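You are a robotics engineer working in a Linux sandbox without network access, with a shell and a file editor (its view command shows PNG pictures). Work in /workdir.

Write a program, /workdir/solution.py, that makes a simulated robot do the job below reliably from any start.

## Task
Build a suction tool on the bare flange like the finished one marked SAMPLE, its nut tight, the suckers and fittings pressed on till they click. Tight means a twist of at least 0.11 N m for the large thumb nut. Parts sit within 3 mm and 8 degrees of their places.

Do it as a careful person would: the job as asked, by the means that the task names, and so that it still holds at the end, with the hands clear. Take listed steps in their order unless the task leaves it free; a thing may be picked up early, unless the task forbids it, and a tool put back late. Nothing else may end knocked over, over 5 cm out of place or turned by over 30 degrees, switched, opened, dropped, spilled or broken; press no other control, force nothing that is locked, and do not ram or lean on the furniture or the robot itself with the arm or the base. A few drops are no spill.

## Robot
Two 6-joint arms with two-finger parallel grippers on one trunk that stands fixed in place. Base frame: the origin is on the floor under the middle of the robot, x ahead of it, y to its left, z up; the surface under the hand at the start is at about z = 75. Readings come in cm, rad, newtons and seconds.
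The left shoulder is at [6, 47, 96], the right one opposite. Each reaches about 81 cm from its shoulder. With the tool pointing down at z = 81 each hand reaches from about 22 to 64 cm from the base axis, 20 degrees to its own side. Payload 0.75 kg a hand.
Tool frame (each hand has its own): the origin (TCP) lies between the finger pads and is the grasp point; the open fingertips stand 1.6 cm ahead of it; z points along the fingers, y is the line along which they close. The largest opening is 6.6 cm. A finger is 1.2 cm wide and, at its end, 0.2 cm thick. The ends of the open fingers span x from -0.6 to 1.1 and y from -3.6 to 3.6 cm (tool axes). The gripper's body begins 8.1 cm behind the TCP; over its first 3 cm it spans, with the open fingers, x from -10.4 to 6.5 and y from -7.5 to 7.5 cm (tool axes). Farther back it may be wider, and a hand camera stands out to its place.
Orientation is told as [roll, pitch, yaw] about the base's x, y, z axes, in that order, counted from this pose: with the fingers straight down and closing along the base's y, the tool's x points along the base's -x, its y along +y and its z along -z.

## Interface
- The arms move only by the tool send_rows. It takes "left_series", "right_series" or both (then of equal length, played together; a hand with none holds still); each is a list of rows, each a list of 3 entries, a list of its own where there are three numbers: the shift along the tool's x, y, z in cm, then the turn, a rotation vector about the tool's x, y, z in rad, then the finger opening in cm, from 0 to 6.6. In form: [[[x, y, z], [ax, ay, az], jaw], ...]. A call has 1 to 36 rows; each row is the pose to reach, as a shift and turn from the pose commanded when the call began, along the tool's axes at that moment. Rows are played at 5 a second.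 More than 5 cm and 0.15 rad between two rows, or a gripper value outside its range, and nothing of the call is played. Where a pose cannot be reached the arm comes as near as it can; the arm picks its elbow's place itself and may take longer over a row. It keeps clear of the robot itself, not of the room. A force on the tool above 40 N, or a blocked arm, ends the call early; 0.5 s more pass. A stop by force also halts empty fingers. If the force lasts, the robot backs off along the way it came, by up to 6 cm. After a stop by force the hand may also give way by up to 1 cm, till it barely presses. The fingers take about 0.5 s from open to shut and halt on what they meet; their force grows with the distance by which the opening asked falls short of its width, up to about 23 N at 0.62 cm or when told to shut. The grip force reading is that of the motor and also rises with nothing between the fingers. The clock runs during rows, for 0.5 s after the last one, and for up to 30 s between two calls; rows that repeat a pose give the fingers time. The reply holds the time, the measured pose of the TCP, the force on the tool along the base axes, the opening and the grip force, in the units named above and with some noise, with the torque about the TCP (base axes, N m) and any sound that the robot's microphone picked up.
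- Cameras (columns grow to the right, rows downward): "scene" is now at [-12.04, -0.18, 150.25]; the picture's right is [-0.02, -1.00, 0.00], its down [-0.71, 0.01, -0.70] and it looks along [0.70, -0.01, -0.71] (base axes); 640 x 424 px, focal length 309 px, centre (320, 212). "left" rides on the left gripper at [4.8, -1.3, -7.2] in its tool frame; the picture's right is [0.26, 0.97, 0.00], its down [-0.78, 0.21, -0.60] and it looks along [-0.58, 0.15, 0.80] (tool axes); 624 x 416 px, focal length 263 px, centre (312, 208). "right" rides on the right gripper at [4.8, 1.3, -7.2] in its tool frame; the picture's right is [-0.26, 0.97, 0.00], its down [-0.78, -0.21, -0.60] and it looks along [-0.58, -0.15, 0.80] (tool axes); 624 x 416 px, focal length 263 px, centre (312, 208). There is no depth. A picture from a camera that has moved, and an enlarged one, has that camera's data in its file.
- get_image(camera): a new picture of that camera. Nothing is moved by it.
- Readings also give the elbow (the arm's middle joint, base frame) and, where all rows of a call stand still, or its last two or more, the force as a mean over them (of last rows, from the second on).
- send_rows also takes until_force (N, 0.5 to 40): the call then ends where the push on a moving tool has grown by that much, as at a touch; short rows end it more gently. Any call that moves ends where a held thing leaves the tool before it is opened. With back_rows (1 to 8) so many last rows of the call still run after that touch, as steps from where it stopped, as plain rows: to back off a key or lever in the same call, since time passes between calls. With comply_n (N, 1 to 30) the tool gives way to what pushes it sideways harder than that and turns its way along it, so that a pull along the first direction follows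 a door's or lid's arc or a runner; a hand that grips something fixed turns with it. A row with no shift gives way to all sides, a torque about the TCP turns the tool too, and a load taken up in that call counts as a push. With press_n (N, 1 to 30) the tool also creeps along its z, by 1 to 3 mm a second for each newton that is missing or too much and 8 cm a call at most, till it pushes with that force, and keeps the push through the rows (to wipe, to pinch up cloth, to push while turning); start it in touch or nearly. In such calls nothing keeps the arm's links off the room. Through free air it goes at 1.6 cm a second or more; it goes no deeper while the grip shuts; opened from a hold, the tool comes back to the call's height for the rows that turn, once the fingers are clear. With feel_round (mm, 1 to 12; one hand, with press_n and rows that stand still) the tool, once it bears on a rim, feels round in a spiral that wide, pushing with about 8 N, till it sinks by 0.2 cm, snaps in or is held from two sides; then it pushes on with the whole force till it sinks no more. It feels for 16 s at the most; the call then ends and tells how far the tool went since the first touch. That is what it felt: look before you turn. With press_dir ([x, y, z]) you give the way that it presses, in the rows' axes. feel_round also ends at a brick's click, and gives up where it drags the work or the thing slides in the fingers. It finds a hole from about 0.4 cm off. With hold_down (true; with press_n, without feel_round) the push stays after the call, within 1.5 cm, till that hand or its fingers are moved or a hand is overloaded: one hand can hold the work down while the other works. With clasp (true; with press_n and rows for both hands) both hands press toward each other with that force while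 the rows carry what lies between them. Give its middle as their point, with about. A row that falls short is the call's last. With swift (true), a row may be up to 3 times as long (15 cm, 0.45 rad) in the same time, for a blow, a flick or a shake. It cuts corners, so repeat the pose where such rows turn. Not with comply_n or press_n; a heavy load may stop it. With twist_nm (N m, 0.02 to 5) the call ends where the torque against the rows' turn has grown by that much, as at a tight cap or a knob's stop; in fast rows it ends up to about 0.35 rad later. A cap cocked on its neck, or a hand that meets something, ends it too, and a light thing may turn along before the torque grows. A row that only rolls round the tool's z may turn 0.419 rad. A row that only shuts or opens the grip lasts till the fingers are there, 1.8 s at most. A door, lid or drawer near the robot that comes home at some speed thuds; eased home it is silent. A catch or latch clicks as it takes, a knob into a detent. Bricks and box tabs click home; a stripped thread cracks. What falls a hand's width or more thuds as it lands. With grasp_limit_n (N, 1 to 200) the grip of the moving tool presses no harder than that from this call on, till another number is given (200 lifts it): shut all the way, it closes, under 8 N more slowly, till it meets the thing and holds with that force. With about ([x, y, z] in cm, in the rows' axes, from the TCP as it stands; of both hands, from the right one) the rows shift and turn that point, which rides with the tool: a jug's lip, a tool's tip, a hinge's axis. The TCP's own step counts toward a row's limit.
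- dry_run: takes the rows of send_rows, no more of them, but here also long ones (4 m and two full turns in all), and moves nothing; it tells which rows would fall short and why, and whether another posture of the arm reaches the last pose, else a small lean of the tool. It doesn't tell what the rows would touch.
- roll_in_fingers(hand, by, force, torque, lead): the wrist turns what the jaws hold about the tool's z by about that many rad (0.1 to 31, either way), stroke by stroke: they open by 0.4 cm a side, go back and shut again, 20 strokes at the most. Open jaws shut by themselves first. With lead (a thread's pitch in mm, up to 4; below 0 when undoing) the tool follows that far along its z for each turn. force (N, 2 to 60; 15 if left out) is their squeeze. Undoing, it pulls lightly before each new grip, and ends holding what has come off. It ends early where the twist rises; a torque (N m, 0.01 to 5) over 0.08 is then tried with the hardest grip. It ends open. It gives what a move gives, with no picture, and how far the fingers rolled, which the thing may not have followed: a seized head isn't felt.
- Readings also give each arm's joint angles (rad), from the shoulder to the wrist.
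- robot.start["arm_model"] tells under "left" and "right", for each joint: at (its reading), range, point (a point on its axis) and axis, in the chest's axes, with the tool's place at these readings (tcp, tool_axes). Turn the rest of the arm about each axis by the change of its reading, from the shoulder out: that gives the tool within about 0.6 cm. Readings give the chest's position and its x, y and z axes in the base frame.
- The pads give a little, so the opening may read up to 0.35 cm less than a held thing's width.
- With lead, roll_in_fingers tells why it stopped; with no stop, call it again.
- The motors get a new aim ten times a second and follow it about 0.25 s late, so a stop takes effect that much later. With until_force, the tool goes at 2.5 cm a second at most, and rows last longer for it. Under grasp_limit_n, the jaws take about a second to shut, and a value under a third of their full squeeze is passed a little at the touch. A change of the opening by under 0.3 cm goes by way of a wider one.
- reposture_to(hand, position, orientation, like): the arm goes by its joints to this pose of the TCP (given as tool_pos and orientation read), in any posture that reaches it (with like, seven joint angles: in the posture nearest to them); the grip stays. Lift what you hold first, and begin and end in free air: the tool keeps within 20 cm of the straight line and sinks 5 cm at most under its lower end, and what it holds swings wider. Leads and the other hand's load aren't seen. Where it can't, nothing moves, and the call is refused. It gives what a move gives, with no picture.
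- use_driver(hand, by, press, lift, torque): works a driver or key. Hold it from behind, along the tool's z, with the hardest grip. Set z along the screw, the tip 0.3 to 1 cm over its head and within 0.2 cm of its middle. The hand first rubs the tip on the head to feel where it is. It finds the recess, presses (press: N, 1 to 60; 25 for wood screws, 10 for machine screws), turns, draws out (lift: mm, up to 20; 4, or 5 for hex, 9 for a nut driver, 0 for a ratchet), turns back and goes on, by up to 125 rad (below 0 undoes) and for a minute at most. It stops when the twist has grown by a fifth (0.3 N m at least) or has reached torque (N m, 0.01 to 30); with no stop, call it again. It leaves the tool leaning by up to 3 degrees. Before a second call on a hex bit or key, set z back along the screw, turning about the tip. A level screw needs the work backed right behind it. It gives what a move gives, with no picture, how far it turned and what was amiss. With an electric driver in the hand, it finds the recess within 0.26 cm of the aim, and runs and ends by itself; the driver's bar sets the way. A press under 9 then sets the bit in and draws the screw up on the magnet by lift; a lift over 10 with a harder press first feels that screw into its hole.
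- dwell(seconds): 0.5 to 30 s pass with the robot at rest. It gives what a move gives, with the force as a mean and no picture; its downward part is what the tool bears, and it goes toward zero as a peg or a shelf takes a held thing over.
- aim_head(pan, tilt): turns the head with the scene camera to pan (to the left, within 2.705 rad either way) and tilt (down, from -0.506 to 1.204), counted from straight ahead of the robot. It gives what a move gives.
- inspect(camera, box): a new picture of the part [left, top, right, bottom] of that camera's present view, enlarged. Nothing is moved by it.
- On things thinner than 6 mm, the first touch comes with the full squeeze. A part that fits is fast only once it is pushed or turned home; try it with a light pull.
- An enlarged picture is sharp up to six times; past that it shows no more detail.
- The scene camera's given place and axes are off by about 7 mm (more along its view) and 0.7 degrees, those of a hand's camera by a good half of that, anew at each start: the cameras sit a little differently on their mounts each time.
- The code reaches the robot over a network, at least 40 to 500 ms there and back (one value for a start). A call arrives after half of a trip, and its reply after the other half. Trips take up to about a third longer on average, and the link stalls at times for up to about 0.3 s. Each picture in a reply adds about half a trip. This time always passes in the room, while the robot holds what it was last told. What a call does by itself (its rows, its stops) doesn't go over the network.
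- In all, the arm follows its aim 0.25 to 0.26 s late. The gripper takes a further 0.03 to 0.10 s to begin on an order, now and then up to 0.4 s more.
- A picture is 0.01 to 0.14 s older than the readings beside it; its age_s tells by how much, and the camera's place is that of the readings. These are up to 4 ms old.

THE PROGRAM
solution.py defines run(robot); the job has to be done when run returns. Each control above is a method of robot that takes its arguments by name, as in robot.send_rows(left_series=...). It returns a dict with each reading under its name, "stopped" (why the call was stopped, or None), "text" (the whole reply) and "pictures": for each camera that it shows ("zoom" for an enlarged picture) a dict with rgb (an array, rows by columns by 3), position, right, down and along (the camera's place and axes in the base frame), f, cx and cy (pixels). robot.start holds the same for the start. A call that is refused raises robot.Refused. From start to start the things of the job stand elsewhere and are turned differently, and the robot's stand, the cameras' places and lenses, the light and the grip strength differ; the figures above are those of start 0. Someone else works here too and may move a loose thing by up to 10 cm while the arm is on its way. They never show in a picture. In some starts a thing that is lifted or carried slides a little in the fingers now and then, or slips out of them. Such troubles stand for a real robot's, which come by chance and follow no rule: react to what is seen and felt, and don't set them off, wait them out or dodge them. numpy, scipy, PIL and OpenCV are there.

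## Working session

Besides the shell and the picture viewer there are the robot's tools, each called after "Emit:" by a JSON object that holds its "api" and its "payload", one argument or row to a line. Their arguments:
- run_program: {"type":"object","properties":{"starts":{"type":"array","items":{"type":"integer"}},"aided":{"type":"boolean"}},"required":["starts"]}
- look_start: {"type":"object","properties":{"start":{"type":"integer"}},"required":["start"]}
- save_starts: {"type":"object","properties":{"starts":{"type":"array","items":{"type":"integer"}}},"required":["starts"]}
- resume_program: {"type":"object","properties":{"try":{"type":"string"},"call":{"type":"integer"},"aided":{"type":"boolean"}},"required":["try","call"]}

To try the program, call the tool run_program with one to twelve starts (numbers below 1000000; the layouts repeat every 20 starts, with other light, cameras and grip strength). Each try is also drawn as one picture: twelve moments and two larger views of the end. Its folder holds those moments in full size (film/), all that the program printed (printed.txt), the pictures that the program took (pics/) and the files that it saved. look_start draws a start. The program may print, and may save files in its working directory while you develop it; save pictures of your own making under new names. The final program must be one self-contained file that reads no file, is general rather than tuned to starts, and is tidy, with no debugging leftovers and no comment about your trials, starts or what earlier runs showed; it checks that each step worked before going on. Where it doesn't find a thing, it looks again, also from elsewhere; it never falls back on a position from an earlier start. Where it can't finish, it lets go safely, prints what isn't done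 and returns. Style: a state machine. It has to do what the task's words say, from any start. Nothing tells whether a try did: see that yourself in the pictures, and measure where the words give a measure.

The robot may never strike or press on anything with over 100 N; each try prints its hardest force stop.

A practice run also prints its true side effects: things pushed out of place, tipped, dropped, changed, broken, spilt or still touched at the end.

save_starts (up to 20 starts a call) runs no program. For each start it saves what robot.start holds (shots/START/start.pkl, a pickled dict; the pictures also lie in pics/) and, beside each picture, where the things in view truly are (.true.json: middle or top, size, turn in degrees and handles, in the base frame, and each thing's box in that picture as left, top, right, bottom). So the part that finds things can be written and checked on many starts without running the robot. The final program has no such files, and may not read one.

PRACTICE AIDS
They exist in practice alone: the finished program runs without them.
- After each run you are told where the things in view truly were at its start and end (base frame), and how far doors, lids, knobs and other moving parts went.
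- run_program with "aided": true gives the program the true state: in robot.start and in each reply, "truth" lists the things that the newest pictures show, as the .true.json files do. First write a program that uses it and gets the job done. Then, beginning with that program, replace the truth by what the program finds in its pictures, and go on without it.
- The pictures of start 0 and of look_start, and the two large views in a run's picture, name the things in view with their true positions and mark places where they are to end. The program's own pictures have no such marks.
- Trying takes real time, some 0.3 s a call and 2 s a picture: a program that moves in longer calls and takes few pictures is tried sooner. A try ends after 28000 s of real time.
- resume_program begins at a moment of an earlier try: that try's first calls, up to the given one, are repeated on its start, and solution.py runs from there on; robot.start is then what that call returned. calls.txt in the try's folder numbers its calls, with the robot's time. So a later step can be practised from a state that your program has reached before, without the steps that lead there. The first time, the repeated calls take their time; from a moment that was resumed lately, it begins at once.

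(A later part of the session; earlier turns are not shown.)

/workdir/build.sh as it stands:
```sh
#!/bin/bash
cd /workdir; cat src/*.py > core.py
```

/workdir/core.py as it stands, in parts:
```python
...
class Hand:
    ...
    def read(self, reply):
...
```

```bash
cd /workdir; ./build.sh; cp core.py solution.py; awk 'length>127' solution.py; wc -l solution.py; python -c "import ast;ast.parse(open('solution.py').read())"; diff sol_048.py solution.py
```

```text
2173 solution.py
1175c1175
<         for angle in 0.1 * np.arange(4) - self.ROLL:
---
>         for angle in 0.1 * np.arange(7) - self.ROLL:
1730a1731
>         """Turns the nut grip by grip, pushing harder if the flange turns along and less if the fingers slip."""
1741c1742,1743
<         friction, twist, margin = hand.wrist_friction(), 0.0, TWIST_SPARE
---
>         friction = hand.wrist_friction()
>         seated, twist, margin, push = False, 0.0, TWIST_SPARE, 9
1742a1745
>             before = flange.frame
1744a1748,1750
>             if seated:
>                 turned_along = abs(spin(inv(before) @ flange.frame)) > 0.35
>                 push = np.clip(push + (2 if turned_along else -2.5), 3, 12)
1746c1752
<             goal = over_stud(height + 0.55)
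---
>             gap, goal = height - NUT_HOME[2, 3], over_stud(height + 0.55)
1750,1751c1756,1757
<             seated = twist > TIGHT or self.run_nut_down(height - NUT_HOME[2, 3], friction)
<             twist = self.nip_nut(friction, TIGHT + margin) if seated else 0.0
---
>             seated = twist > TIGHT / 2 or self.run_nut_down(gap, friction)
>             twist = self.nip_nut(friction, TIGHT + margin, push) if seated else 0.0
1759,1762c1765,1766
<             if twist > TIGHT:
<                 margin *= 0.75
<             elif twist < TIGHT / 2:
<                 margin = TWIST_SPARE
---
>             if twist > TIGHT and gap < PITCH:
>                 margin /= 2
2062c2066
<     def nip_nut(self, friction, enough):
---
>     def nip_nut(self, friction, enough, push):
2064,2066c2068,2071
<         hand, twists, greatest = self.hand, [0.0], 0.0
<         hand.relax(push=9)
<         while len(twists) < 6 and greatest < enough and hand.rolled < hand.ROLL + 0.1:
---
>         hand = self.hand
>         twists, greatest = [hand.mean_twist() - friction], 0.0
>         hand.relax(push)
>         while len(twists) < 8 and greatest < enough and hand.rolled < hand.ROLL + 0.1:
```

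Emit:
{"api": "run_program", "payload": {
  "starts": [225,226,227,228,229,230,231,232,233,234,235,236]
}}

```text
start 225: the program ran to its end; ended at 788 s after 596 calls; force stops 0; side effects: none; picture: runs/054_start225/film.png
truly, at the start (base frame, cm): bare tool flange middle [45.0, 1.0, 78.9], turned 100.0 degrees; red collar middle [35.0, -22.4, 76.2], turned 17.0 degrees; black cross arm middle [40.8, 21.9, 76.6], turned 107.0 degrees; white cross arm middle [33.8, -29.2, 76.1], turned 1.0 degrees; large thumb nut middle [29.6, -18.1, 75.7], turned 150.0 degrees; black hose fitting middle [38.5, -15.6, 76.2], turned 77.0 degrees; blue sucker middle [27.9, 21.3, 76.1], turned -105.0 degrees; blue sucker middle [31.1, -9.9, 76.1], turned -44.0 degrees; blue sucker middle [28.9, 4.2, 76.1], turned 138.0 degrees; blue sucker middle [24.7, -15.5, 76.1], turned -79.0 degrees; small wooden holder middle [44.5, -17.0, 75.5], turned -90.0 degrees; short test block middle [55.0, -25.0, 78.7], turned -93.0 degrees; middle test block middle [63.0, -23.5, 79.5], turned -88.0 degrees
truly, at the end (base frame, cm): bare tool flange middle [34.6, -1.3, 78.9], turned 62.0 degrees; red collar middle [34.6, -1.3, 77.8], turned -11.0 degrees; black cross arm middle [34.6, -1.3, 80.6], turned 61.0 degrees; white cross arm middle [34.6, -1.3, 81.1], turned -27.0 degrees; large thumb nut middle [34.6, -1.3, 81.7], turned 151.0 degrees; black hose fitting middle [35.5, -5.9, 77.1], turned 125.0 degrees; brass silencer middle [38.9, 0.4, 77.1], turned -101.0 degrees; blue sucker middle [29.6, 1.2, 82.5], turned -111.0 degrees; blue sucker middle [39.6, -3.9, 82.5], turned 34.0 degrees; blue sucker middle [37.3, 3.6, 82.6], turned 98.0 degrees; blue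 sucker middle [31.9, -6.2, 82.5], turned -32.0 degrees; usb stick middle [51.4, -56.7, 75.4], turned -20.0 degrees; short test block middle [55.0, -25.0, 78.7], turned -93.0 degrees; small wooden holder middle [44.5, -17.0, 75.5], turned -90.0 degrees; speed dial middle [64.2, -45.3, 80.4], turned to 70.0 degrees (shut 0.0, open 70.0); down button middle [63.7, -37.7, 79.8], slid to -0.0 (shut 0.0, open 0.3)
truly, parts that move: down button slides from 0 (shut) to 3 (open) mm: -0 at the start, -0 to -0 on the way, -0 at the end; speed dial turns from 0 (shut) to 70 (open) degrees: 70 at the start, 70 to 70 on the way, 70 at the end; probe button slides from 0 (shut) to 3 (open) mm: -0 at the start, -0 to -0 on the way, -0 at the end; parts scale tare button slides from 0 (shut) to 2 (open) mm: -0 at the start, -0 to -0 on the way, -0 at the end; power switch turns from 0 (shut) to 20 (open) degrees: 20 at the start, 20 to 20 on the way, 20 at the end; emergency stop slides from 0 (shut) to 7 (open) mm: 0 at the start, 0 to 0 on the way, 0 at the end
The suction tool is built.

start 226: the program ran to its end; ended at 798 s after 599 calls; force stops 0; side effects: none; picture: runs/054_start226/film.png
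truly, at the start (base frame, cm): bare tool flange middle [28.6, 2.7, 78.9], turned 7.0 degrees; red collar middle [44.9, 17.5, 76.2], turned -3.0 degrees; black cross arm middle [34.8, 25.9, 76.6], turned 91.0 degrees; white cross arm middle [33.3, -18.2, 76.1], turned 107.0 degrees; large thumb nut middle [37.1, -6.2, 75.7], turned 130.0 degrees; black hose fitting middle [31.6, -6.7, 76.2], turned -137.0 degrees; brass silencer middle [43.1, -22.4, 76.3], turned -169.0 degrees; blue sucker middle [42.2, 26.2, 76.1], turned 33.0 degrees; blue sucker middle [25.6, 17.1, 76.1], turned 77.0 degrees; blue sucker middle [45.7, 2.9, 76.1], turned -61.0 degrees; blue sucker middle [40.6, 5.8, 76.1], turned 105.0 degrees; small wooden holder middle [44.5, -12.0, 75.5], turned -90.0 degrees; short test block middle [55.0, -20.0, 78.7], turned -93.0 degrees; middle test block middle [63.0, -18.5, 79.5], turned -88.0 degrees; power switch middle [64.2, -28.2, 79.8], turned to 20.0 degrees (shut 0.0, open 20.0); down button middle [63.7, -32.7, 79.8], slid to -0.0 (shut 0.0, open 0.3)
truly, at the end (base frame, cm): bare tool flange middle [27.9, 3.7, 78.9], turned -10.0 degrees; black cross arm middle [27.9, 3.7, 80.6], turned 171.0 degrees; white cross arm middle [27.9, 3.7, 81.1], turned 80.0 degrees; large thumb nut middle [27.9, 3.7, 81.7], turned -56.0 degrees; black hose fitting middle [23.8, 1.4, 77.1], turned -176.0 degrees; brass silencer middle [30.9, 0.1, 77.1], turned -89.0 degrees; blue sucker middle [33.4, 2.8, 82.5], turned -92.0 degrees; blue sucker middle [26.9, -1.8, 82.5], turned 126.0 degrees; blue sucker middle [28.9, 9.2, 82.6], turned -105.0 degrees; blue sucker middle [22.4, 4.6, 82.5], turned -143.0 degrees; usb stick middle [51.4, -51.7, 75.4], turned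 -20.0 degrees; speed dial middle [64.2, -40.3, 80.4], turned to 70.0 degrees (shut 0.0, open 70.0); short test block middle [55.0, -20.0, 78.7], turned -93.0 degrees
truly, parts that move: power switch turns from 0 (shut) to 20 (open) degrees: 20 at the start, 20 to 20 on the way, 20 at the end; down button slides from 0 (shut) to 3 (open) mm: -0 at the start, -0 to -0 on the way, -0 at the end; speed dial turns from 0 (shut) to 70 (open) degrees: 70 at the start, 70 to 70 on the way, 70 at the end; probe button slides from 0 (shut) to 3 (open) mm: -0 at the start, -0 to -0 on the way, -0 at the end; parts scale tare button slides from 0 (shut) to 2 (open) mm: -0 at the start, -0 to -0 on the way, -0 at the end
SEAT: stopped in row 11 (left hand): the held thing left the tool; the commanded pose is now the measured one
SEAT: stopped in row 18 (right hand): the held thing left the tool; the commanded pose is now the measured one
The suction tool is built.

start 227: the program ran to its end; ended at 813 s after 574 calls; force stops 0; side effects: none; picture: runs/054_start227/film.png
truly, at the start (base frame, cm): bare tool flange middle [36.7, 2.4, 78.9], turned 92.0 degrees; red collar middle [27.3, 3.2, 76.2], turned 134.0 degrees; black cross arm middle [28.1, 16.3, 76.6], turned -103.0 degrees; white cross arm middle [27.4, -20.1, 76.1], turned 59.0 degrees; large thumb nut middle [46.9, -26.1, 75.7], turned 141.0 degrees; black hose fitting middle [35.8, -18.6, 76.2], turned -72.0 degrees; brass silencer middle [44.1, 3.5, 76.3], turned 63.0 degrees; blue sucker middle [52.4, 5.8, 76.1], turned 130.0 degrees; blue sucker middle [37.2, 14.8, 76.1], turned -80.0 degrees; blue sucker middle [37.4, -9.3, 76.1], turned 35.0 degrees; blue sucker middle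 [45.8, -4.0, 76.1], turned 74.0 degrees; small wooden holder middle [44.5, -17.0, 75.5], turned -90.0 degrees; short test block middle [55.0, -25.0, 78.7], turned -93.0 degrees; middle test block middle [63.0, -23.5, 79.5], turned -88.0 degrees; power switch middle [64.2, -33.2, 79.8], turned to 20.0 degrees (shut 0.0, open 20.0); tall test block middle [71.0, -25.0, 80.5], turned -82.0 degrees
truly, at the end (base frame, cm): bare tool flange middle [35.8, 4.2, 78.9], turned 76.0 degrees; red collar middle [35.8, 4.2, 77.8], turned 90.0 degrees; black cross arm middle [35.8, 4.2, 80.6], turned -105.0 degrees; white cross arm middle [35.8, 4.2, 81.1], turned 166.0 degrees; large thumb nut middle [35.8, 4.2, 81.7], turned 157.0 degrees; black hose fitting middle [37.8, 0.0, 77.1], turned -29.0 degrees; brass silencer middle [39.5, 7.0, 77.1], turned -55.0 degrees; blue sucker middle [41.2, 2.9, 82.5], turned 167.0 degrees; blue sucker middle [37.2, 9.6, 82.5], turned -77.0 degrees; blue sucker middle [34.3, -1.2, 82.5], turned 58.0 degrees; blue sucker middle [30.3, 5.6, 82.5], turned 29.0 degrees; usb stick middle [51.4, -56.7, 75.4], turned -20.0 degrees; short test block middle [55.0, -25.0, 78.7], turned -93.0 degrees; small wooden holder middle [44.5, -17.0, 75.5], turned -90.0 degrees; speed dial middle [64.2, -45.3, 80.4], turned to 70.0 degrees (shut 0.0, open 70.0); down button middle [63.8, -37.7, 79.8], slid to -0.0 (shut 0.0, open 0.3)
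truly, parts that move: power switch turns from 0 (shut) to 20 (open) degrees: 20 at the start, 20 to 20 on the way, 20 at the end; speed dial turns from 0 (shut) to 70 (open) degrees: 70 at the start, 70 to 70 on the way, 70 at the end; down button slides from 0 (shut) to 3 (open) mm: -0 at the start, -0 to -0 on the way, -0 at the end; parts scale tare button slides from 0 (shut) to 2 (open) mm: -0 at the start, -0 to -0 on the way, -0 at the end; probe button slides from 0 (shut) to 3 (open) mm: -0 at the start, -0 to -0 on the way, -0 at the end; up button slides from 0 (shut) to 3 (open) mm: -0 at the start, -0 to -0 on the way, -0 at the end
PICK: the white cross arm is not where it was seen
The suction tool is built.

start 228: the program ran to its end; ended at 877 s after 621 calls; force stops 0; side effects: none; picture: runs/054_start228/film.png
truly, at the start (base frame, cm): bare tool flange middle [44.5, 0.3, 78.9], turned -92.0 degrees; red collar middle [49.2, 9.2, 76.2], turned -90.0 degrees; black cross arm middle [34.1, 21.2, 76.6], turned 7.0 degrees; white cross arm middle [34.9, -11.9, 76.1], turned 91.0 degrees; large thumb nut middle [42.2, -27.6, 75.7], turned 8.0 degrees; black hose fitting middle [41.4, 9.3, 76.2], turned -1.0 degrees; brass silencer middle [51.6, -5.6, 76.3], turned -177.0 degrees; blue sucker middle [52.4, 17.4, 76.1], turned 79.0 degrees; blue sucker middle [35.1, 2.4, 76.1], turned -169.0 degrees; blue sucker middle [33.5, 10.6, 76.1], turned -21.0 degrees; blue sucker middle [35.9, -24.9, 76.1], turned -78.0 degrees; small wooden holder middle [49.5, -22.0, 75.5], turned -90.0 degrees; short test block middle [60.0, -30.0, 78.7], turned -93.0 degrees; middle test block middle [68.0, -28.5, 79.5], turned -88.0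 degrees; power switch middle [69.2, -38.2, 79.8], turned to 20.0 degrees (shut 0.0, open 20.0); down button middle [68.7, -42.7, 79.8], slid to -0.0 (shut 0.0, open 0.3)
truly, at the end (base frame, cm): bare tool flange middle [31.6, -1.7, 78.9], turned -105.0 degrees; red collar middle [31.6, -1.7, 77.8], turned -121.0 degrees; black cross arm middle [31.6, -1.7, 80.6], turned -106.0 degrees; white cross arm middle [31.6, -1.7, 81.1], turned -15.0 degrees; large thumb nut middle [31.6, -1.7, 81.7], turned 25.0 degrees; black hose fitting middle [29.6, 2.6, 77.1], turned -17.0 degrees; brass silencer middle [27.7, -4.3, 77.1], turned -176.0 degrees; blue sucker middle [33.1, 3.7, 82.5], turned 21.0 degrees; blue sucker middle [36.9, -3.1, 82.5], turned -81.0 degrees; blue sucker middle [26.2, -0.2, 82.5], turned 5.0 degrees; blue sucker middle [30.0, -7.1, 82.5], turned -39.0 degrees; small wooden holder middle [49.5, -22.0, 75.5], turned -90.0 degrees; short test block middle [60.0, -30.0, 78.7], turned -93.0 degrees
truly, parts that move: power switch turns from 0 (shut) to 20 (open) degrees: 20 at the start, 20 to 20 on the way, 20 at the end; down button slides from 0 (shut) to 3 (open) mm: -0 at the start, -0 to -0 on the way, -0 at the end; parts scale tare button slides from 0 (shut) to 2 (open) mm: -0 at the start, -0 to -0 on the way, -0 at the end
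PICK: the white cross arm is not where it was seen
The suction tool is built.

start 229: the program ran to its end; ended at 3295 s after 768 calls; force stops 0; side effects: none; picture: runs/054_start229/film.png
truly, at the start (base frame, cm): bare tool flange middle [35.1, 9.3, 78.9], turned -170.0 degrees; red collar middle [22.9, 6.9, 76.2], turned 55.0 degrees; black cross arm middle [48.8, 4.1, 76.6], turned -96.0 degrees; white cross arm middle [29.3, -14.1, 76.1], turned -63.0 degrees; large thumb nut middle [25.0, 16.0, 75.7], turned 144.0 degrees; black hose fitting middle [22.0, -2.6, 76.2], turned -3.0 degrees; brass silencer middle [27.0, -24.2, 76.3], turned -163.0 degrees; blue sucker middle [30.1, 31.2, 76.1], turned -21.0 degrees; blue sucker middle [39.3, 20.5, 76.1], turned -160.0 degrees; blue sucker middle [35.2, -0.5, 76.1], turned 90.0 degrees; blue sucker middle [33.7, 19.3, 76.1], turned 56.0 degrees; small wooden holder middle [39.5, -12.0, 75.5], turned -90.0 degrees; short test block middle [50.0, -20.0, 78.7], turned -93.0 degrees; middle test block middle [58.0, -18.5, 79.5], turned -88.0 degrees; power switch middle [59.2, -28.2, 79.8], turned to 20.0 degrees (shut 0.0, open 20.0); tall test block middle [66.0, -20.0, 80.5], turned -82.0 degrees
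truly, at the end (base frame, cm): bare tool flange middle [34.6, 0.3, 78.9], turned -170.0 degrees; red collar middle [22.9, 6.9, 76.2], turned 55.0 degrees; black cross arm middle [48.8, 4.1, 76.6], turned -96.0 degrees; white cross arm middle [29.3, -14.1, 76.1], turned -63.0 degrees; large thumb nut middle [25.0, 16.0, 75.7], turned 144.0 degrees; black hose fitting middle [19.7, 4.6, 75.9], turned 18.0 degrees; brass silencer middle [27.0, -24.2, 76.3], turned -163.0 degrees; blue sucker middle [30.1, 31.2, 76.1], turned -21.0 degrees; blue sucker middle [39.3, 20.5, 76.1], turned -160.0 degrees; blue sucker middle [33.3, -9.8, 76.1], turned 87.0 degrees; blue sucker middle [33.7, 19.3, 76.1], turned 56.0 degrees; usb stick middle [46.4, -51.7, 75.4], turned -20.0 degrees; speed dial middle [59.2, -40.3, 80.4], turned to 70.0 degrees (shut 0.0, open 70.0); probe button middle [59.1, -36.0, 79.8], slid to -0.0 (shut 0.0, open 0.3); down button middle [58.8, -32.7, 79.8], slid to -0.0 (shut 0.0, open 0.3); short test block middle [50.0, -20.0, 78.7], turned -93.0 degrees
truly, parts that move: power switch turns from 0 (shut) to 20 (open) degrees: 20 at the start, 20 to 20 on the way, 20 at the end; speed dial turns from 0 (shut) to 70 (open) degrees: 70 at the start, 70 to 70 on the way, 70 at the end; probe button slides from 0 (shut) to 3 (open) mm: -0 at the start, -0 to -0 on the way, -0 at the end; down button slides from 0 (shut) to 3 (open) mm: -0 at the start, -0 to -0 on the way, -0 at the end; parts scale tare button slides from 0 (shut) to 2 (open) mm: -0 at the start, -0 to -0 on the way, -0 at the end; emergency stop slides from 0 (shut) to 7 (open) mm: 0 at the start, 0 to 0 on the way, 0 at the end; cycle button slides from 0 (shut) to 3 (open) mm: -0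 at the start, -0 to -0 on the way, -0 at the end
PICK: the hose fitting is not where it was seen
Not done: hose fitting in AIR IN, silencer in VENT, red collar on the post, black cross arm on the post, white cross arm on the post, thumb nut on the stud, first sucker on the black arm, second sucker on the black arm, first sucker on the white arm, second sucker on the white arm, nut tightened

start 230: the program ran to its end; ended at 940 s after 566 calls; force stops 0; side effects: none; picture: runs/054_start230/film.png
truly, at the start (base frame, cm): bare tool flange middle [46.1, 6.5, 78.9], turned -101.0 degrees; red collar middle [50.8, 17.3, 76.2], turned 151.0 degrees; black cross arm middle [37.1, 21.7, 76.6], turned -98.0 degrees; white cross arm middle [35.4, -10.3, 76.1], turned -105.0 degrees; large thumb nut middle [28.7, 7.6, 75.7], turned -17.0 degrees; black hose fitting middle [49.5, -2.8, 76.2], turned -44.0 degrees; brass silencer middle [44.9, -2.6, 76.3], turned 89.0 degrees; blue sucker middle [32.5, 33.7, 76.1], turned -163.0 degrees; blue sucker middle [36.9, 5.9, 76.1], turned -35.0 degrees; blue sucker middle [29.0, -13.9, 76.1], turned -171.0 degrees; blue sucker middle [38.6, -24.6, 76.1], turned -145.0 degrees; small wooden holder middle [49.5, -12.0, 75.5], turned -90.0 degrees; short test block middle [60.0, -20.0, 78.7], turned -93.0 degrees
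truly, at the end (base frame, cm): bare tool flange middle [32.6, -4.1, 78.9], turned -153.0 degrees; red collar middle [32.6, -4.0, 77.8], turned 73.0 degrees; black cross arm middle [32.6, -4.1, 80.6], turned 27.0 degrees; white cross arm middle [32.6, -4.1, 81.1], turned -63.0 degrees; large thumb nut middle [32.6, -4.1, 81.7], turned -96.0 degrees; black hose fitting middle [34.4, 0.3, 77.1], turned 15.0 degrees; brass silencer middle [28.0, -3.1, 77.1], turned 41.0 degrees; blue sucker middle [37.6, -1.5, 82.5], turned 151.0 degrees; blue sucker middle [30.0, 0.9, 82.5], turned -23.0 degrees; blue sucker middle [27.6, -6.6, 82.5], turned 172.0 degrees; blue sucker middle [35.2, -9.0, 82.5], turned -73.0 degrees; usb stick middle [56.4, -51.7, 75.4], turned -20.0 degrees
truly, parts that move: parts scale tare button slides from 0 (shut) to 2 (open) mm: -0 at the start, -0 to -0 on the way, -0 at the end; power switch turns from 0 (shut) to 20 (open) degrees: 20 at the start, 20 to 20 on the way, 20 at the end; down button slides from 0 (shut) to 3 (open) mm: -0 at the start, -0 to -0 on the way, -0 at the end
The suction tool is built.

start 231: the program ran to its end; ended at 706 s after 540 calls; force stops 0; side effects: none; picture: runs/054_start231/film.png
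truly, at the start (base frame, cm): bare tool flange middle [28.9, 4.8, 78.9], turned -173.0 degrees; red collar middle [27.0, -4.7, 76.2], turned -75.0 degrees; black cross arm middle [39.3, 20.1, 76.6], turned -136.0 degrees; white cross arm middle [24.7, -26.6, 76.1], turned -73.0 degrees; large thumb nut middle [32.3, -3.7, 75.7], turned 127.0 degrees; black hose fitting middle [32.9, -16.2, 76.2], turned -133.0 degrees; brass silencer middle [41.9, -31.1, 76.3], turned -115.0 degrees; blue sucker middle [23.2, 20.0, 76.1], turned -127.0 degrees; blue sucker middle [28.2, 14.1, 76.1], turned 122.0 degrees; blue sucker middle [41.4, -5.0, 76.1], turned 65.0 degrees; blue sucker middle [22.4, -10.7, 76.1], turned -167.0 degrees; small wooden holder middle [39.5, -17.0, 75.5], turned -90.0 degrees; short test block middle [50.0, -25.0, 78.7], turned -93.0 degrees; middle test block middle [58.0, -23.5, 79.5], turned -88.0 degrees; power switch middle [59.2, -33.2, 79.8], turned to 20.0 degrees (shut 0.0, open 20.0); tall test block middle [66.0, -25.0, 80.5], turned -82.0 degrees
truly, at the end (base frame, cm): bare tool flange middle [29.5, 6.3, 78.9], turned 142.0 degrees; red collar middle [29.5, 6.3, 77.8], turned -97.0 degrees; black cross arm middle [29.5, 6.3, 80.6], turned 143.0 degrees; white cross arm middle [29.5, 6.3, 81.1], turned -127.0 degrees; large thumb nut middle [29.5, 6.3, 81.7], turned 29.0 degrees; black hose fitting middle [34.2, 6.5, 77.1], turned 10.0 degrees; brass silencer middle [28.5, 10.9, 77.1], turned -2.0 degrees; blue sucker middle [32.9, 10.7, 82.5], turned 135.0 degrees; blue sucker middle [25.1, 9.7, 82.6], turned 149.0 degrees; blue sucker middle [26.2, 1.8, 82.5], turned 76.0 degrees; blue sucker middle [34.0, 2.9, 82.5], turned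 81.0 degrees; usb stick middle [46.4, -56.7, 75.4], turned -20.0 degrees; short test block middle [50.0, -25.0, 78.7], turned -93.0 degrees; speed dial middle [59.2, -45.3, 80.4], turned to 70.0 degrees (shut 0.0, open 70.0); probe button middle [59.1, -41.0, 79.8], slid to -0.0 (shut 0.0, open 0.3); down button middle [58.7, -37.7, 79.8], slid to -0.0 (shut 0.0, open 0.3)
truly, parts that move: power switch turns from 0 (shut) to 20 (open) degrees: 20 at the start, 20 to 20 on the way, 20 at the end; down button slides from 0 (shut) to 3 (open) mm: -0 at the start, -0 to -0 on the way, -0 at the end; speed dial turns from 0 (shut) to 70 (open) degrees: 70 at the start, 70 to 70 on the way, 70 at the end; probe button slides from 0 (shut) to 3 (open) mm: -0 at the start, -0 to -0 on the way, -0 at the end; parts scale tare button slides from 0 (shut) to 2 (open) mm: -0 at the start, -0 to -0 on the way, -0 at the end
CALIBRATE: the flange is not where it was seen
The suction tool is built.

start 232: the program ran to its end; ended at 995 s after 640 calls; force stops 0; side effects: none; picture: runs/054_start232/film.png
truly, at the start (base frame, cm): bare tool flange middle [44.2, 2.7, 78.9], turned -8.0 degrees; red collar middle [27.1, 11.2, 76.2], turned 173.0 degrees; black cross arm middle [48.6, 19.3, 76.6], turned 85.0 degrees; white cross arm middle [32.3, -26.1, 76.1], turned 98.0 degrees; large thumb nut middle [27.9, -1.8, 75.7], turned -49.0 degrees; black hose fitting middle [34.0, -4.7, 76.2], turned -118.0 degrees; brass silencer middle [38.6, -11.0, 76.3], turned 174.0 degrees; blue sucker middle [36.4, 20.7, 76.1], turned 28.0 degrees; blue sucker middle [26.7, 6.1, 76.1], turned -99.0 degrees; blue sucker middle [37.4, -16.0, 76.1], turned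 -85.0 degrees; blue sucker middle [30.5, -14.6, 76.1], turned 14.0 degrees; small wooden holder middle [44.5, -17.0, 75.5], turned -90.0 degrees; short test block middle [55.0, -25.0, 78.7], turned -93.0 degrees; middle test block middle [63.0, -23.5, 79.5], turned -88.0 degrees; power switch middle [64.2, -33.2, 79.8], turned to 20.0 degrees (shut 0.0, open 20.0)
truly, at the end (base frame, cm): bare tool flange middle [36.5, 3.2, 78.9], turned -20.0 degrees; red collar middle [36.4, 3.2, 77.8], turned -162.0 degrees; black cross arm middle [36.5, 3.2, 80.6], turned 160.0 degrees; white cross arm middle [36.4, 3.2, 81.1], turned 69.0 degrees; large thumb nut middle [36.5, 3.2, 81.7], turned -36.0 degrees; black hose fitting middle [32.1, 1.6, 77.1], turned -152.0 degrees; brass silencer middle [38.9, -0.8, 77.1], turned -133.0 degrees; blue sucker middle [38.4, 8.5, 82.5], turned -26.0 degrees; blue sucker middle [41.7, 1.3, 82.5], turned 76.0 degrees; blue sucker middle [31.2, 5.2, 82.5], turned -90.0 degrees; blue sucker middle [34.5, -2.0, 82.5], turned 22.0 degrees; short test block middle [55.0, -25.0, 78.7], turned -93.0 degrees; usb stick middle [51.4, -56.7, 75.4], turned -20.0 degrees; small wooden holder middle [44.5, -17.0, 75.5], turned -90.0 degrees; down button middle [63.7, -37.7, 79.8], slid to -0.0 (shut 0.0, open 0.3); probe button middle [64.1, -41.0, 79.8], slid to -0.0 (shut 0.0, open 0.3)
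truly, parts that move: power switch turns from 0 (shut) to 20 (open) degrees: 20 at the start, 20 to 20 on the way, 20 at the end; speed dial turns from 0 (shut) to 70 (open) degrees: 70 at the start, 70 to 70 on the way, 70 at the end; down button slides from 0 (shut) to 3 (open) mm: -0 at the start, -0 to -0 on the way, -0 at the end; parts scale tare button slides from 0 (shut) to 2 (open) mm: -0 at the start, -0 to -0 on the way, -0 at the end; probe button slides from 0 (shut) to 3 (open) mm: -0 at the start, -0 to -0 on the way, -0 at the end
SEAT: stopped in row 14 (left hand): the held thing left the tool; the commanded pose is now the measured one
PICK: the black cross arm is not where it was seen
The suction tool is built.

start 233: the program ran to its end; ended at 1121 s after 642 calls; force stops 0; side effects: none; picture: runs/054_start233/film.png
truly, at the start (base frame, cm): bare tool flange middle [48.7, -8.2, 78.9], turned -119.0 degrees; red collar middle [37.1, -2.4, 76.2], turned 107.0 degrees; black cross arm middle [46.5, 16.7, 76.6], turned 53.0 degrees; white cross arm middle [32.1, -22.9, 76.1], turned -103.0 degrees; large thumb nut middle [41.8, 5.8, 75.7], turned 29.0 degrees; black hose fitting middle [29.9, -6.6, 76.2], turned -154.0 degrees; brass silencer middle [46.8, -39.9, 76.3], turned 108.0 degrees; blue sucker middle [28.7, 3.8, 76.1], turned -151.0 degrees; blue sucker middle [30.7, -1.5, 76.1], turned -92.0 degrees; blue sucker middle [38.6, -8.0, 76.1], turned 165.0 degrees; blue sucker middle [42.5, -31.7, 76.1], turned 124.0 degrees; small wooden holder middle [49.5, -27.0, 75.5], turned -90.0 degrees; short test block middle [60.0, -35.0, 78.7], turned -93.0 degrees
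truly, at the end (base frame, cm): bare tool flange middle [33.5, 13.9, 78.9], turned -125.0 degrees; red collar middle [33.5, 13.8, 77.8], turned 86.0 degrees; black cross arm middle [33.5, 13.8, 80.6], turned 54.0 degrees; white cross arm middle [33.5, 13.9, 81.1], turned 145.0 degrees; large thumb nut middle [33.5, 13.9, 81.7], turned 31.0 degrees; black hose fitting middle [33.1, 18.5, 77.1], turned -129.0 degrees; brass silencer middle [29.0, 12.6, 77.1], turned -180.0 degrees; blue sucker middle [28.9, 17.0, 82.5], turned -58.0 degrees; blue sucker middle [36.8, 18.4, 82.5], turned -131.0 degrees; blue sucker middle [38.1, 10.7, 82.5], turned -135.0 degrees; blue sucker middle [30.2, 9.3, 82.5], turned -178.0 degrees; small wooden holder middle [49.5, -27.0, 75.5], turned -90.0 degrees; short test block middle [60.0, -35.0, 78.7], turned -93.0 degrees
truly, parts that move: parts scale tare button slides from 0 (shut) to 2 (open) mm: -0 at the start, -0 to -0 on the way, -0 at the end; down button slides from 0 (shut) to 3 (open) mm: -0 at the start, -0 to -0 on the way, -0 at the end; probe button slides from 0 (shut) to 3 (open) mm: -0 at the start, -0 to -0 on the way, -0 at the end; speed dial turns from 0 (shut) to 70 (open) degrees: 70 at the start, 70 to 70 on the way, 70 at the end
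PICK: the sucker is not where it was seen
The suction tool is built.

start 234: the program ran to its end; ended at 841 s after 553 calls; force stops 0; side effects: none; picture: runs/054_start234/film.png
truly, at the start (base frame, cm): bare tool flange middle [34.8, 15.4, 78.9], turned -102.0 degrees; red collar middle [51.3, 22.7, 76.2], turned 164.0 degrees; black cross arm middle [33.7, 33.6, 76.6], turned -102.0 degrees; white cross arm middle [48.9, 2.6, 76.1], turned -172.0 degrees; large thumb nut middle [33.4, -8.1, 75.7], turned -82.0 degrees; black hose fitting middle [43.8, -4.8, 76.2], turned -15.0 degrees; brass silencer middle [45.5, -16.0, 76.3], turned 124.0 degrees; blue sucker middle [50.9, 31.5, 76.1], turned -9.0 degrees; blue sucker middle [45.8, 14.2, 76.1], turned -74.0 degrees; blue sucker middle [44.2, 8.5, 76.1], turned -155.0 degrees; blue sucker middle [35.1, 4.9, 76.1], turned -157.0 degrees; small wooden holder middle [49.5, -7.0, 75.5], turned -90.0 degrees; short test block middle [60.0, -15.0, 78.7], turned -93.0 degrees
truly, at the end (base frame, cm): bare tool flange middle [32.2, 2.9, 78.9], turned -114.0 degrees; red collar middle [32.3, 2.9, 77.8], turned 97.0 degrees; black cross arm middle [32.2, 2.9, 80.6], turned 67.0 degrees; white cross arm middle [32.2, 2.9, 81.1], turned -23.0 degrees; large thumb nut middle [32.2, 2.9, 81.7], turned -152.0 degrees; black hose fitting middle [30.9, 7.4, 77.1], turned -25.0 degrees; brass silencer middle [28.0, 0.8, 77.1], turned 115.0 degrees; blue sucker middle [34.4, 8.1, 82.5], turned -91.0 degrees; blue sucker middle [37.3, 0.7, 82.5], turned 173.0 degrees; blue sucker middle [27.1, 5.1, 82.5], turned -149.0 degrees; blue sucker middle [30.0, -2.2, 82.5], turned -148.0 degrees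; usb stick middle [56.4, -46.7, 75.4], turned -20.0 degrees
truly, parts that move: power switch turns from 0 (shut) to 20 (open) degrees: 20 at the start, 20 to 20 on the way, 20 at the end; parts scale tare button slides from 0 (shut) to 2 (open) mm: -0 at the start, -0 to -0 on the way, -0 at the end; down button slides from 0 (shut) to 3 (open) mm: -0 at the start, -0 to -0 on the way, -0 at the end; probe button slides from 0 (shut) to 3 (open) mm: -0 at the start, -0 to -0 on the way, -0 at the end
The suction tool is built.

start 235: the program ran to its end; ended at 819 s after 611 calls; force stops 1, the hardest at 44 N; side effects: none; picture: runs/054_start235/film.png
truly, at the start (base frame, cm): bare tool flange middle [56.5, 3.2, 78.9], turned 159.0 degrees; red collar middle [39.9, 8.7, 76.2], turned -118.0 degrees; black cross arm middle [47.2, 20.5, 76.6], turned -49.0 degrees; white cross arm middle [42.2, -16.7, 76.1], turned 131.0 degrees; large thumb nut middle [49.9, -7.1, 75.7], turned 106.0 degrees; black hose fitting middle [34.1, 1.6, 76.2], turned -69.0 degrees; brass silencer middle [44.9, 0.4, 76.3], turned -32.0 degrees; blue sucker middle [52.9, 34.7, 76.1], turned -171.0 degrees; blue sucker middle [40.5, 1.8, 76.1], turned -150.0 degrees; blue sucker middle [42.8, -5.6, 76.1], turned 131.0 degrees; blue sucker middle [54.9, -23.1, 76.1], turned 173.0 degrees; small wooden holder middle [54.5, -12.0, 75.5], turned -90.0 degrees
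truly, at the end (base frame, cm): bare tool flange middle [35.7, 3.1, 78.9], turned 170.0 degrees; black cross arm middle [35.7, 3.1, 80.6], turned -12.0 degrees; white cross arm middle [35.7, 3.1, 81.1], turned 78.0 degrees; large thumb nut middle [35.7, 3.1, 81.7], turned 140.0 degrees; black hose fitting middle [39.8, 5.4, 77.1], turned -141.0 degrees; brass silencer middle [32.7, 6.7, 77.1], turned -42.0 degrees; blue sucker middle [36.8, 8.6, 82.5], turned 117.0 degrees; blue sucker middle [41.2, 2.0, 82.5], turned 102.0 degrees; blue sucker middle [30.2, 4.3, 82.5], turned 60.0 degrees; blue sucker middle [34.5, -2.4, 82.5], turned -135.0 degrees; usb stick middle [61.4, -51.7, 75.4], turned -20.0 degrees
truly, parts that move: parts scale tare button slides from 0 (shut) to 2 (open) mm: -0 at the start, -0 to -0 on the way, -0 at the end; speed dial turns from 0 (shut) to 70 (open) degrees: 70 at the start, 70 to 70 on the way, 70 at the end
PUT_DOWN: stopped in row 10 (left hand): the force on the tool passed its limit at 44 N (the readings are from after the stop); the commanded pose is now the measured one
PICK: the red collar is not where it was seen
The suction tool is built.

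start 236: the program ran to its end; ended at 992 s after 596 calls; force stops 0; side effects: none; picture: runs/054_start236/film.png
truly, at the start (base frame, cm): bare tool flange middle [50.8, 0.7, 78.9], turned 177.0 degrees; red collar middle [46.2, 8.9, 76.2], turned 5.0 degrees; black cross arm middle [37.6, 11.8, 76.6], turned 117.0 degrees; white cross arm middle [39.0, -14.0, 76.1], turned -90.0 degrees; large thumb nut middle [34.2, -8.3, 75.7], turned 47.0 degrees; black hose fitting middle [50.8, -8.9, 76.2], turned 2.0 degrees; brass silencer middle [43.0, -7.7, 76.3], turned 157.0 degrees; blue sucker middle [62.4, -3.0, 76.1], turned 59.0 degrees; blue sucker middle [52.9, 12.4, 76.1], turned 138.0 degrees; blue sucker middle [37.6, -0.5, 76.1], turned -70.0 degrees; blue sucker middle [48.1, -13.9, 76.1], turned -103.0 degrees; small wooden holder middle [54.5, -17.0, 75.5], turned -90.0 degrees; short test block middle [65.0, -25.0, 78.7], turned -93.0 degrees
truly, at the end (base frame, cm): bare tool flange middle [36.0, 1.7, 78.9], turned 172.0 degrees; red collar middle [36.0, 1.8, 77.8], turned -20.0 degrees; black cross arm middle [36.0, 1.7, 80.6], turned 172.0 degrees; white cross arm middle [36.0, 1.7, 81.1], turned -98.0 degrees; large thumb nut middle [36.0, 1.7, 81.7], turned 38.0 degrees; black hose fitting middle [40.0, 4.2, 77.1], turned -64.0 degrees; brass silencer middle [32.8, 5.2, 77.1], turned 119.0 degrees; blue sucker middle [41.5, 0.9, 82.5], turned 21.0 degrees; blue sucker middle [36.8, 7.3, 82.5], turned 75.0 degrees; blue sucker middle [30.4, 2.6, 82.5], turned -45.0 degrees; blue sucker middle [35.2, -3.8, 82.5], turned -74.0 degrees; small wooden holder middle [54.5, -17.0, 75.5], turned -90.0 degrees
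truly, parts that move: parts scale tare button slides from 0 (shut) to 2 (open) mm: -0 at the start, -0 to -0 on the way, -0 at the end; power switch turns from 0 (shut) to 20 (open) degrees: 20 at the start, 20 to 20 on the way, 20 at the end
The suction tool is built.
```

```bash
cd /workdir; cp solution.py sol_054.py; ls runs/054_start229 ; ls runs/054_start229/pics | wc -l; cat runs/054_start229/printed.txt; head -c 6000 runs/054_start229/calls.txt | cut -c1-160; cat pic2.py; cat build.sh; wc -l src/*
```

```text
calls.txt
film
film.png
pics
printed.txt
solution.py
814
PICK: the hose fitting is not where it was seen
Not done: hose fitting in AIR IN, silencer in VENT, red collar on the post, black cross arm on the post, white cross arm on the post, thumb nut on the stud, first sucker on the black arm, second sucker on the black arm, first sucker on the white arm, second sucker on the white arm, nut tightened
1 3.2 s send_rows
2 7.2 s send_rows
3 8.6 s aim_head
4 8.9 s get_image
5 9.4 s inspect
6 9.8 s inspect
7 10.3 s inspect
8 10.7 s inspect
9 11.1 s inspect
10 11.6 s inspect
11 24.2 s send_rows
12 24.6 s get_image
13 25.1 s inspect
14 29.0 s send_rows
15 29.2 s get_image
16 29.8 s inspect
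17 33.9 s send_rows
18 34.2 s inspect
19 38.3 s send_rows
20 38.6 s inspect
21 42.5 s send_rows
22 42.9 s inspect
23 47.3 s send_rows
24 52.8 s send_rows
25 53.1 s get_image
26 53.7 s inspect
27 57.4 s send_rows
28 57.7 s get_image
29 58.2 s inspect
30 62.0 s send_rows
31 62.3 s inspect
32 66.4 s send_rows
33 66.8 s inspect
34 70.6 s send_rows
35 70.9 s inspect
36 74.3 s send_rows
37 74.5 s inspect
38 77.6 s send_rows
39 77.9 s inspect
40 79.8 s send_rows
41 81.2 s send_rows
42 83.7 s send_rows
43 85.3 s send_rows
44 85.6 s inspect
45 88.5 s send_rows
46 88.8 s inspect
47 90.2 s send_rows
48 92.2 s send_rows
49 93.4 s send_rows
50 95.2 s send_rows
51 97.0 s send_rows
52 97.3 s inspect
53 102.2 s send_rows
54 106.7 s send_rows
55 107.0 s inspect
56 109.5 s send_rows
57 109.8 s inspect
58 111.7 s send_rows
59 113.2 s send_rows
60 115.4 s send_rows
61 117.0 s send_rows
62 117.3 s inspect
63 120.0 s send_rows
64 120.3 s inspect
65 122.0 s send_rows
66 124.0 s send_rows
67 125.0 s send_rows
68 127.2 s send_rows
69 129.0 s send_rows
70 129.3 s inspect
71 135.3 s send_rows
72 135.6 s inspect
73 138.1 s send_rows
74 144.5 s send_rows
75 145.8 s aim_head
76 146.1 s get_image
77 146.6 s inspect
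78 147.0 s inspect
79 147.4 s inspect
80 147.8 s inspect
81 148.3 s inspect
82 148.7 s inspect
83 162.0 s send_rows
84 162.3 s get_image
85 165.6 s send_rows
86 165.8 s get_image
87 170.8 s send_rows
88 171.1 s get_image
89 181.8 s send_rows
90 182.1 s get_image
91 191.7 s send_rows
92 196.0 s send_rows
93 196.3 s get_image
94 199.7 s send_rows
95 200.0 s get_image
96 203.3 s send_rows
97 203.6 s get_image
98 211.3 s send_rows
99 211.7 s get_image
100 221.2 s send_rows
101 225.9 s send_rows
102 226.3 s inspect
103 230.7 s send_rows
104 231.0 s inspect
105 238.2 s send_rows
106 239.5 s aim_head
107 239.9 s get_image
108 240.3 s inspect
109 240.7 s inspect
110 241.2 s inspect
111 241.6 s inspect
112 242.0 s inspect
113 242.4 s inspect
114 255.8 s send_rows
115 256.1 s get_image
116 259.5 s send_rows
117 259.8 s get_image
118 264.5 s send_rows
119 264.8 s get_image
120 276.2 s send_rows
121 276.5 s get_image
122 287.0 s send_rows
123 291.3 s send_rows
124 291.6 s get_image
125 295.1 s send_rows
126 295.4 s get_image
127 298.8 s send_rows
128 299.1 s get_image
129 307.4 s send_rows
130 307.6 s get_image
131 318.5 s send_rows
132 323.4 s send_rows
133 323.7 s inspect
134 356.3 s send_rows
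135 356.6 s inspect
136 361.2 s send_rows
137 361.4 s inspect
138 370.6 s send_rows
139 371.9 s aim_head
140 372.2 s get_image
141 372.6 s inspect
142 373.1 s inspect
143 373.5 s inspect
144 373.9 s inspect
145 374.4 s inspect
146 374.8 s inspect
147 388.2 s send_rows
148 388.6 s get_image
149 391.9 s send_rows
150 392.2 s get_image
151 396.9 s send_rows
152 397.2 s get_image
153 407.3 s send_rows
154 407.6 s get_image
155 417.5 s send_rows
156 421.8 s send_rows
157 422.1 s get_image
158 425.4 s send_rows
159 425.7 s get_image
160 429.1 s send_rows
161 429.4 s get_image
162 437.4 s send_rows
163 437.7 s get_image
164 448.2 s send_rows
165 453.1 s send_rows
166 453.4 s inspect
167 488.1 s send_rows
168 492.8 s send_rows
169 493.1 s inspect
170 497.5 s send_rows
171 497.8 s inspect
172 505.5 s send_rows
173 506.8 s aim_head
174 507.1 s get_image
175 507.5 s inspect
176 507.9 s inspect
177 508.4 s inspect
178 508.8 s inspect
179 509.2 s inspect
180 509.6 s inspect
181 523.6 s send_rows
182 523.9 s get_image
183 528.2 s send_rows
184 528.5 s get_image
185 533.7 s send_rows
186 534.0 s get_image
187 544.6 s send_rows
188 544.9 s get_image
189 554.5 s send_rows
190 558.8 s send_rows
191 559.1 s get_image
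192 562.5 s send_rows
193 562.8 s get_image
194 566.1 s send_rows
195 566.4 s get_image
196 575.5 s send_rows
197 575.9 s get_image
198 586.3 s send_rows
199 591.4 s send_rows
200 591.7 s inspect
201 624.0 s send_rows
202 624.3 s inspect
203 628.8 s send_rows
204 629.0 s inspect
205 638.0 s send_rows
206 639.3 s aim_head
207 639.6 s get_image
208 640.1 s inspect
209 640.5 s inspect
210 641.0 s inspect
211 641.4 s inspect
212 641.8 s inspect
213 642.2 s inspect
214 655.7 s send_rows
215 656.0 s get_image
216 659.4 s send_rows
217 659.7 s get_image
218 664.5 s send_rows
219 664.8 s get_image
220 675.5 s send_rows
221 675.7 s get_image
222 685.1 s send_rows
223 689.4 s send_rows
224 689.7 s get_image
225 693.1 s send_rows
226 693.4 s get_image
227 696.8 s send_rows
228 697.1 s get_image
229 704.8 s send_rows
230 705.1 s get_image
231 715.6 s send_rows
232 720.5 s send_rows
233 720.8 s inspect
234 755.5 s send_rows
235 760.4 s send_rows
236 760.8 s inspect
237 765.1 s send_rows
238 765.4 s inspect
239 774.9 s send_rows
240 776.2 s aim_head
241 776.5 s get_image
242 776.9 s inspect
243 777.3 s inspect
244 777.7 s inspect
245 778.1 s inspect
246 778.5 s inspect
247 779.0 s inspect
248 793.3 s send_rows
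249 793.6 s get_image
250 798.3 s send_rows
251 798.5 s get_image
252 803.2 s send_rows
253 803.5 s get_image
254 814.6 s send_rows
255 815.0 s get_image
256 825.5 s send_rows
257 829.8 s send_rows
258 830.0 s get_image
259 833.4 s send_rows
260 833.7 s get_image
261 837.1 s send_rows
262 837.3 s get_image
263 845.4 s send_rows
264 845.8 s get_image
265 855.9 s send_rows
266 860.8 s send_rows
267 861.1 s inspect
268 893.6 s send_rows
269 893.9 s inspect
270 898.4 s send_rows
271 898.6 s inspect
272 907.5 s send_rows
273 908.9 s aim_head
274 909.2 s get_image
275 909.6 s inspect
276 910.0 s inspect
277 910.5 s inspect
278 910.9 s inspect
279 911.3 s inspect
280 911.7 s inspect
281 925.4 s send_rows
282 925.7 s get_image
283 929.2 s send_rows
284 929.5 s get_image
285 934.0 s send_rows
286 934.3 s get_image
287 943.3 s send_rows
288 943.7 s get_image
289 953.8 
"""pic2.py run from to : pictures of a plain run by call number"""
import sys,cv2,glob,os,numpy as np
d='runs/'+sys.argv[1]; W=int(os.environ.get('W',390)); C=int(os.environ.get('C',4))
calls=[l.split() for l in open(d+'/calls.txt')]
z=[int(c[0]) for c in calls if c[3]=='inspect']; fs=sorted(glob.glob(d+'/pics/*zoom*.png'),key=lambda x:int(os.path.basename(x).split('_')[0]))
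print(len(z),len(fs)); ims=[]
a=list(map(int,sys.argv[2:]))
for c,f in zip(z,fs):
    if (a[0]<=c<=a[1]) if len(a)==2 else c in a:
        im=cv2.resize(cv2.imread(f),(W,W*2//3),interpolation=cv2.INTER_AREA); cv2.putText(im,str(c),(5,20),0,.6,(0,0,255),2); ims.append(im)
while len(ims)%C: ims.append(0*ims[0])
cv2.imwrite('v/a.png',np.vstack([np.hstack(ims[i:i+C]) for i in range(0,len(ims),C)]))
#!/bin/bash
cd /workdir; cat src/*.py > core.py
   136 src/a_geometry.py
   342 src/b_shapes.py
   208 src/c_vision.py
   200 src/d_survey.py
   341 src/e_hand.py
   264 src/f_planning.py
   682 src/g_job.py
  2173 total
```

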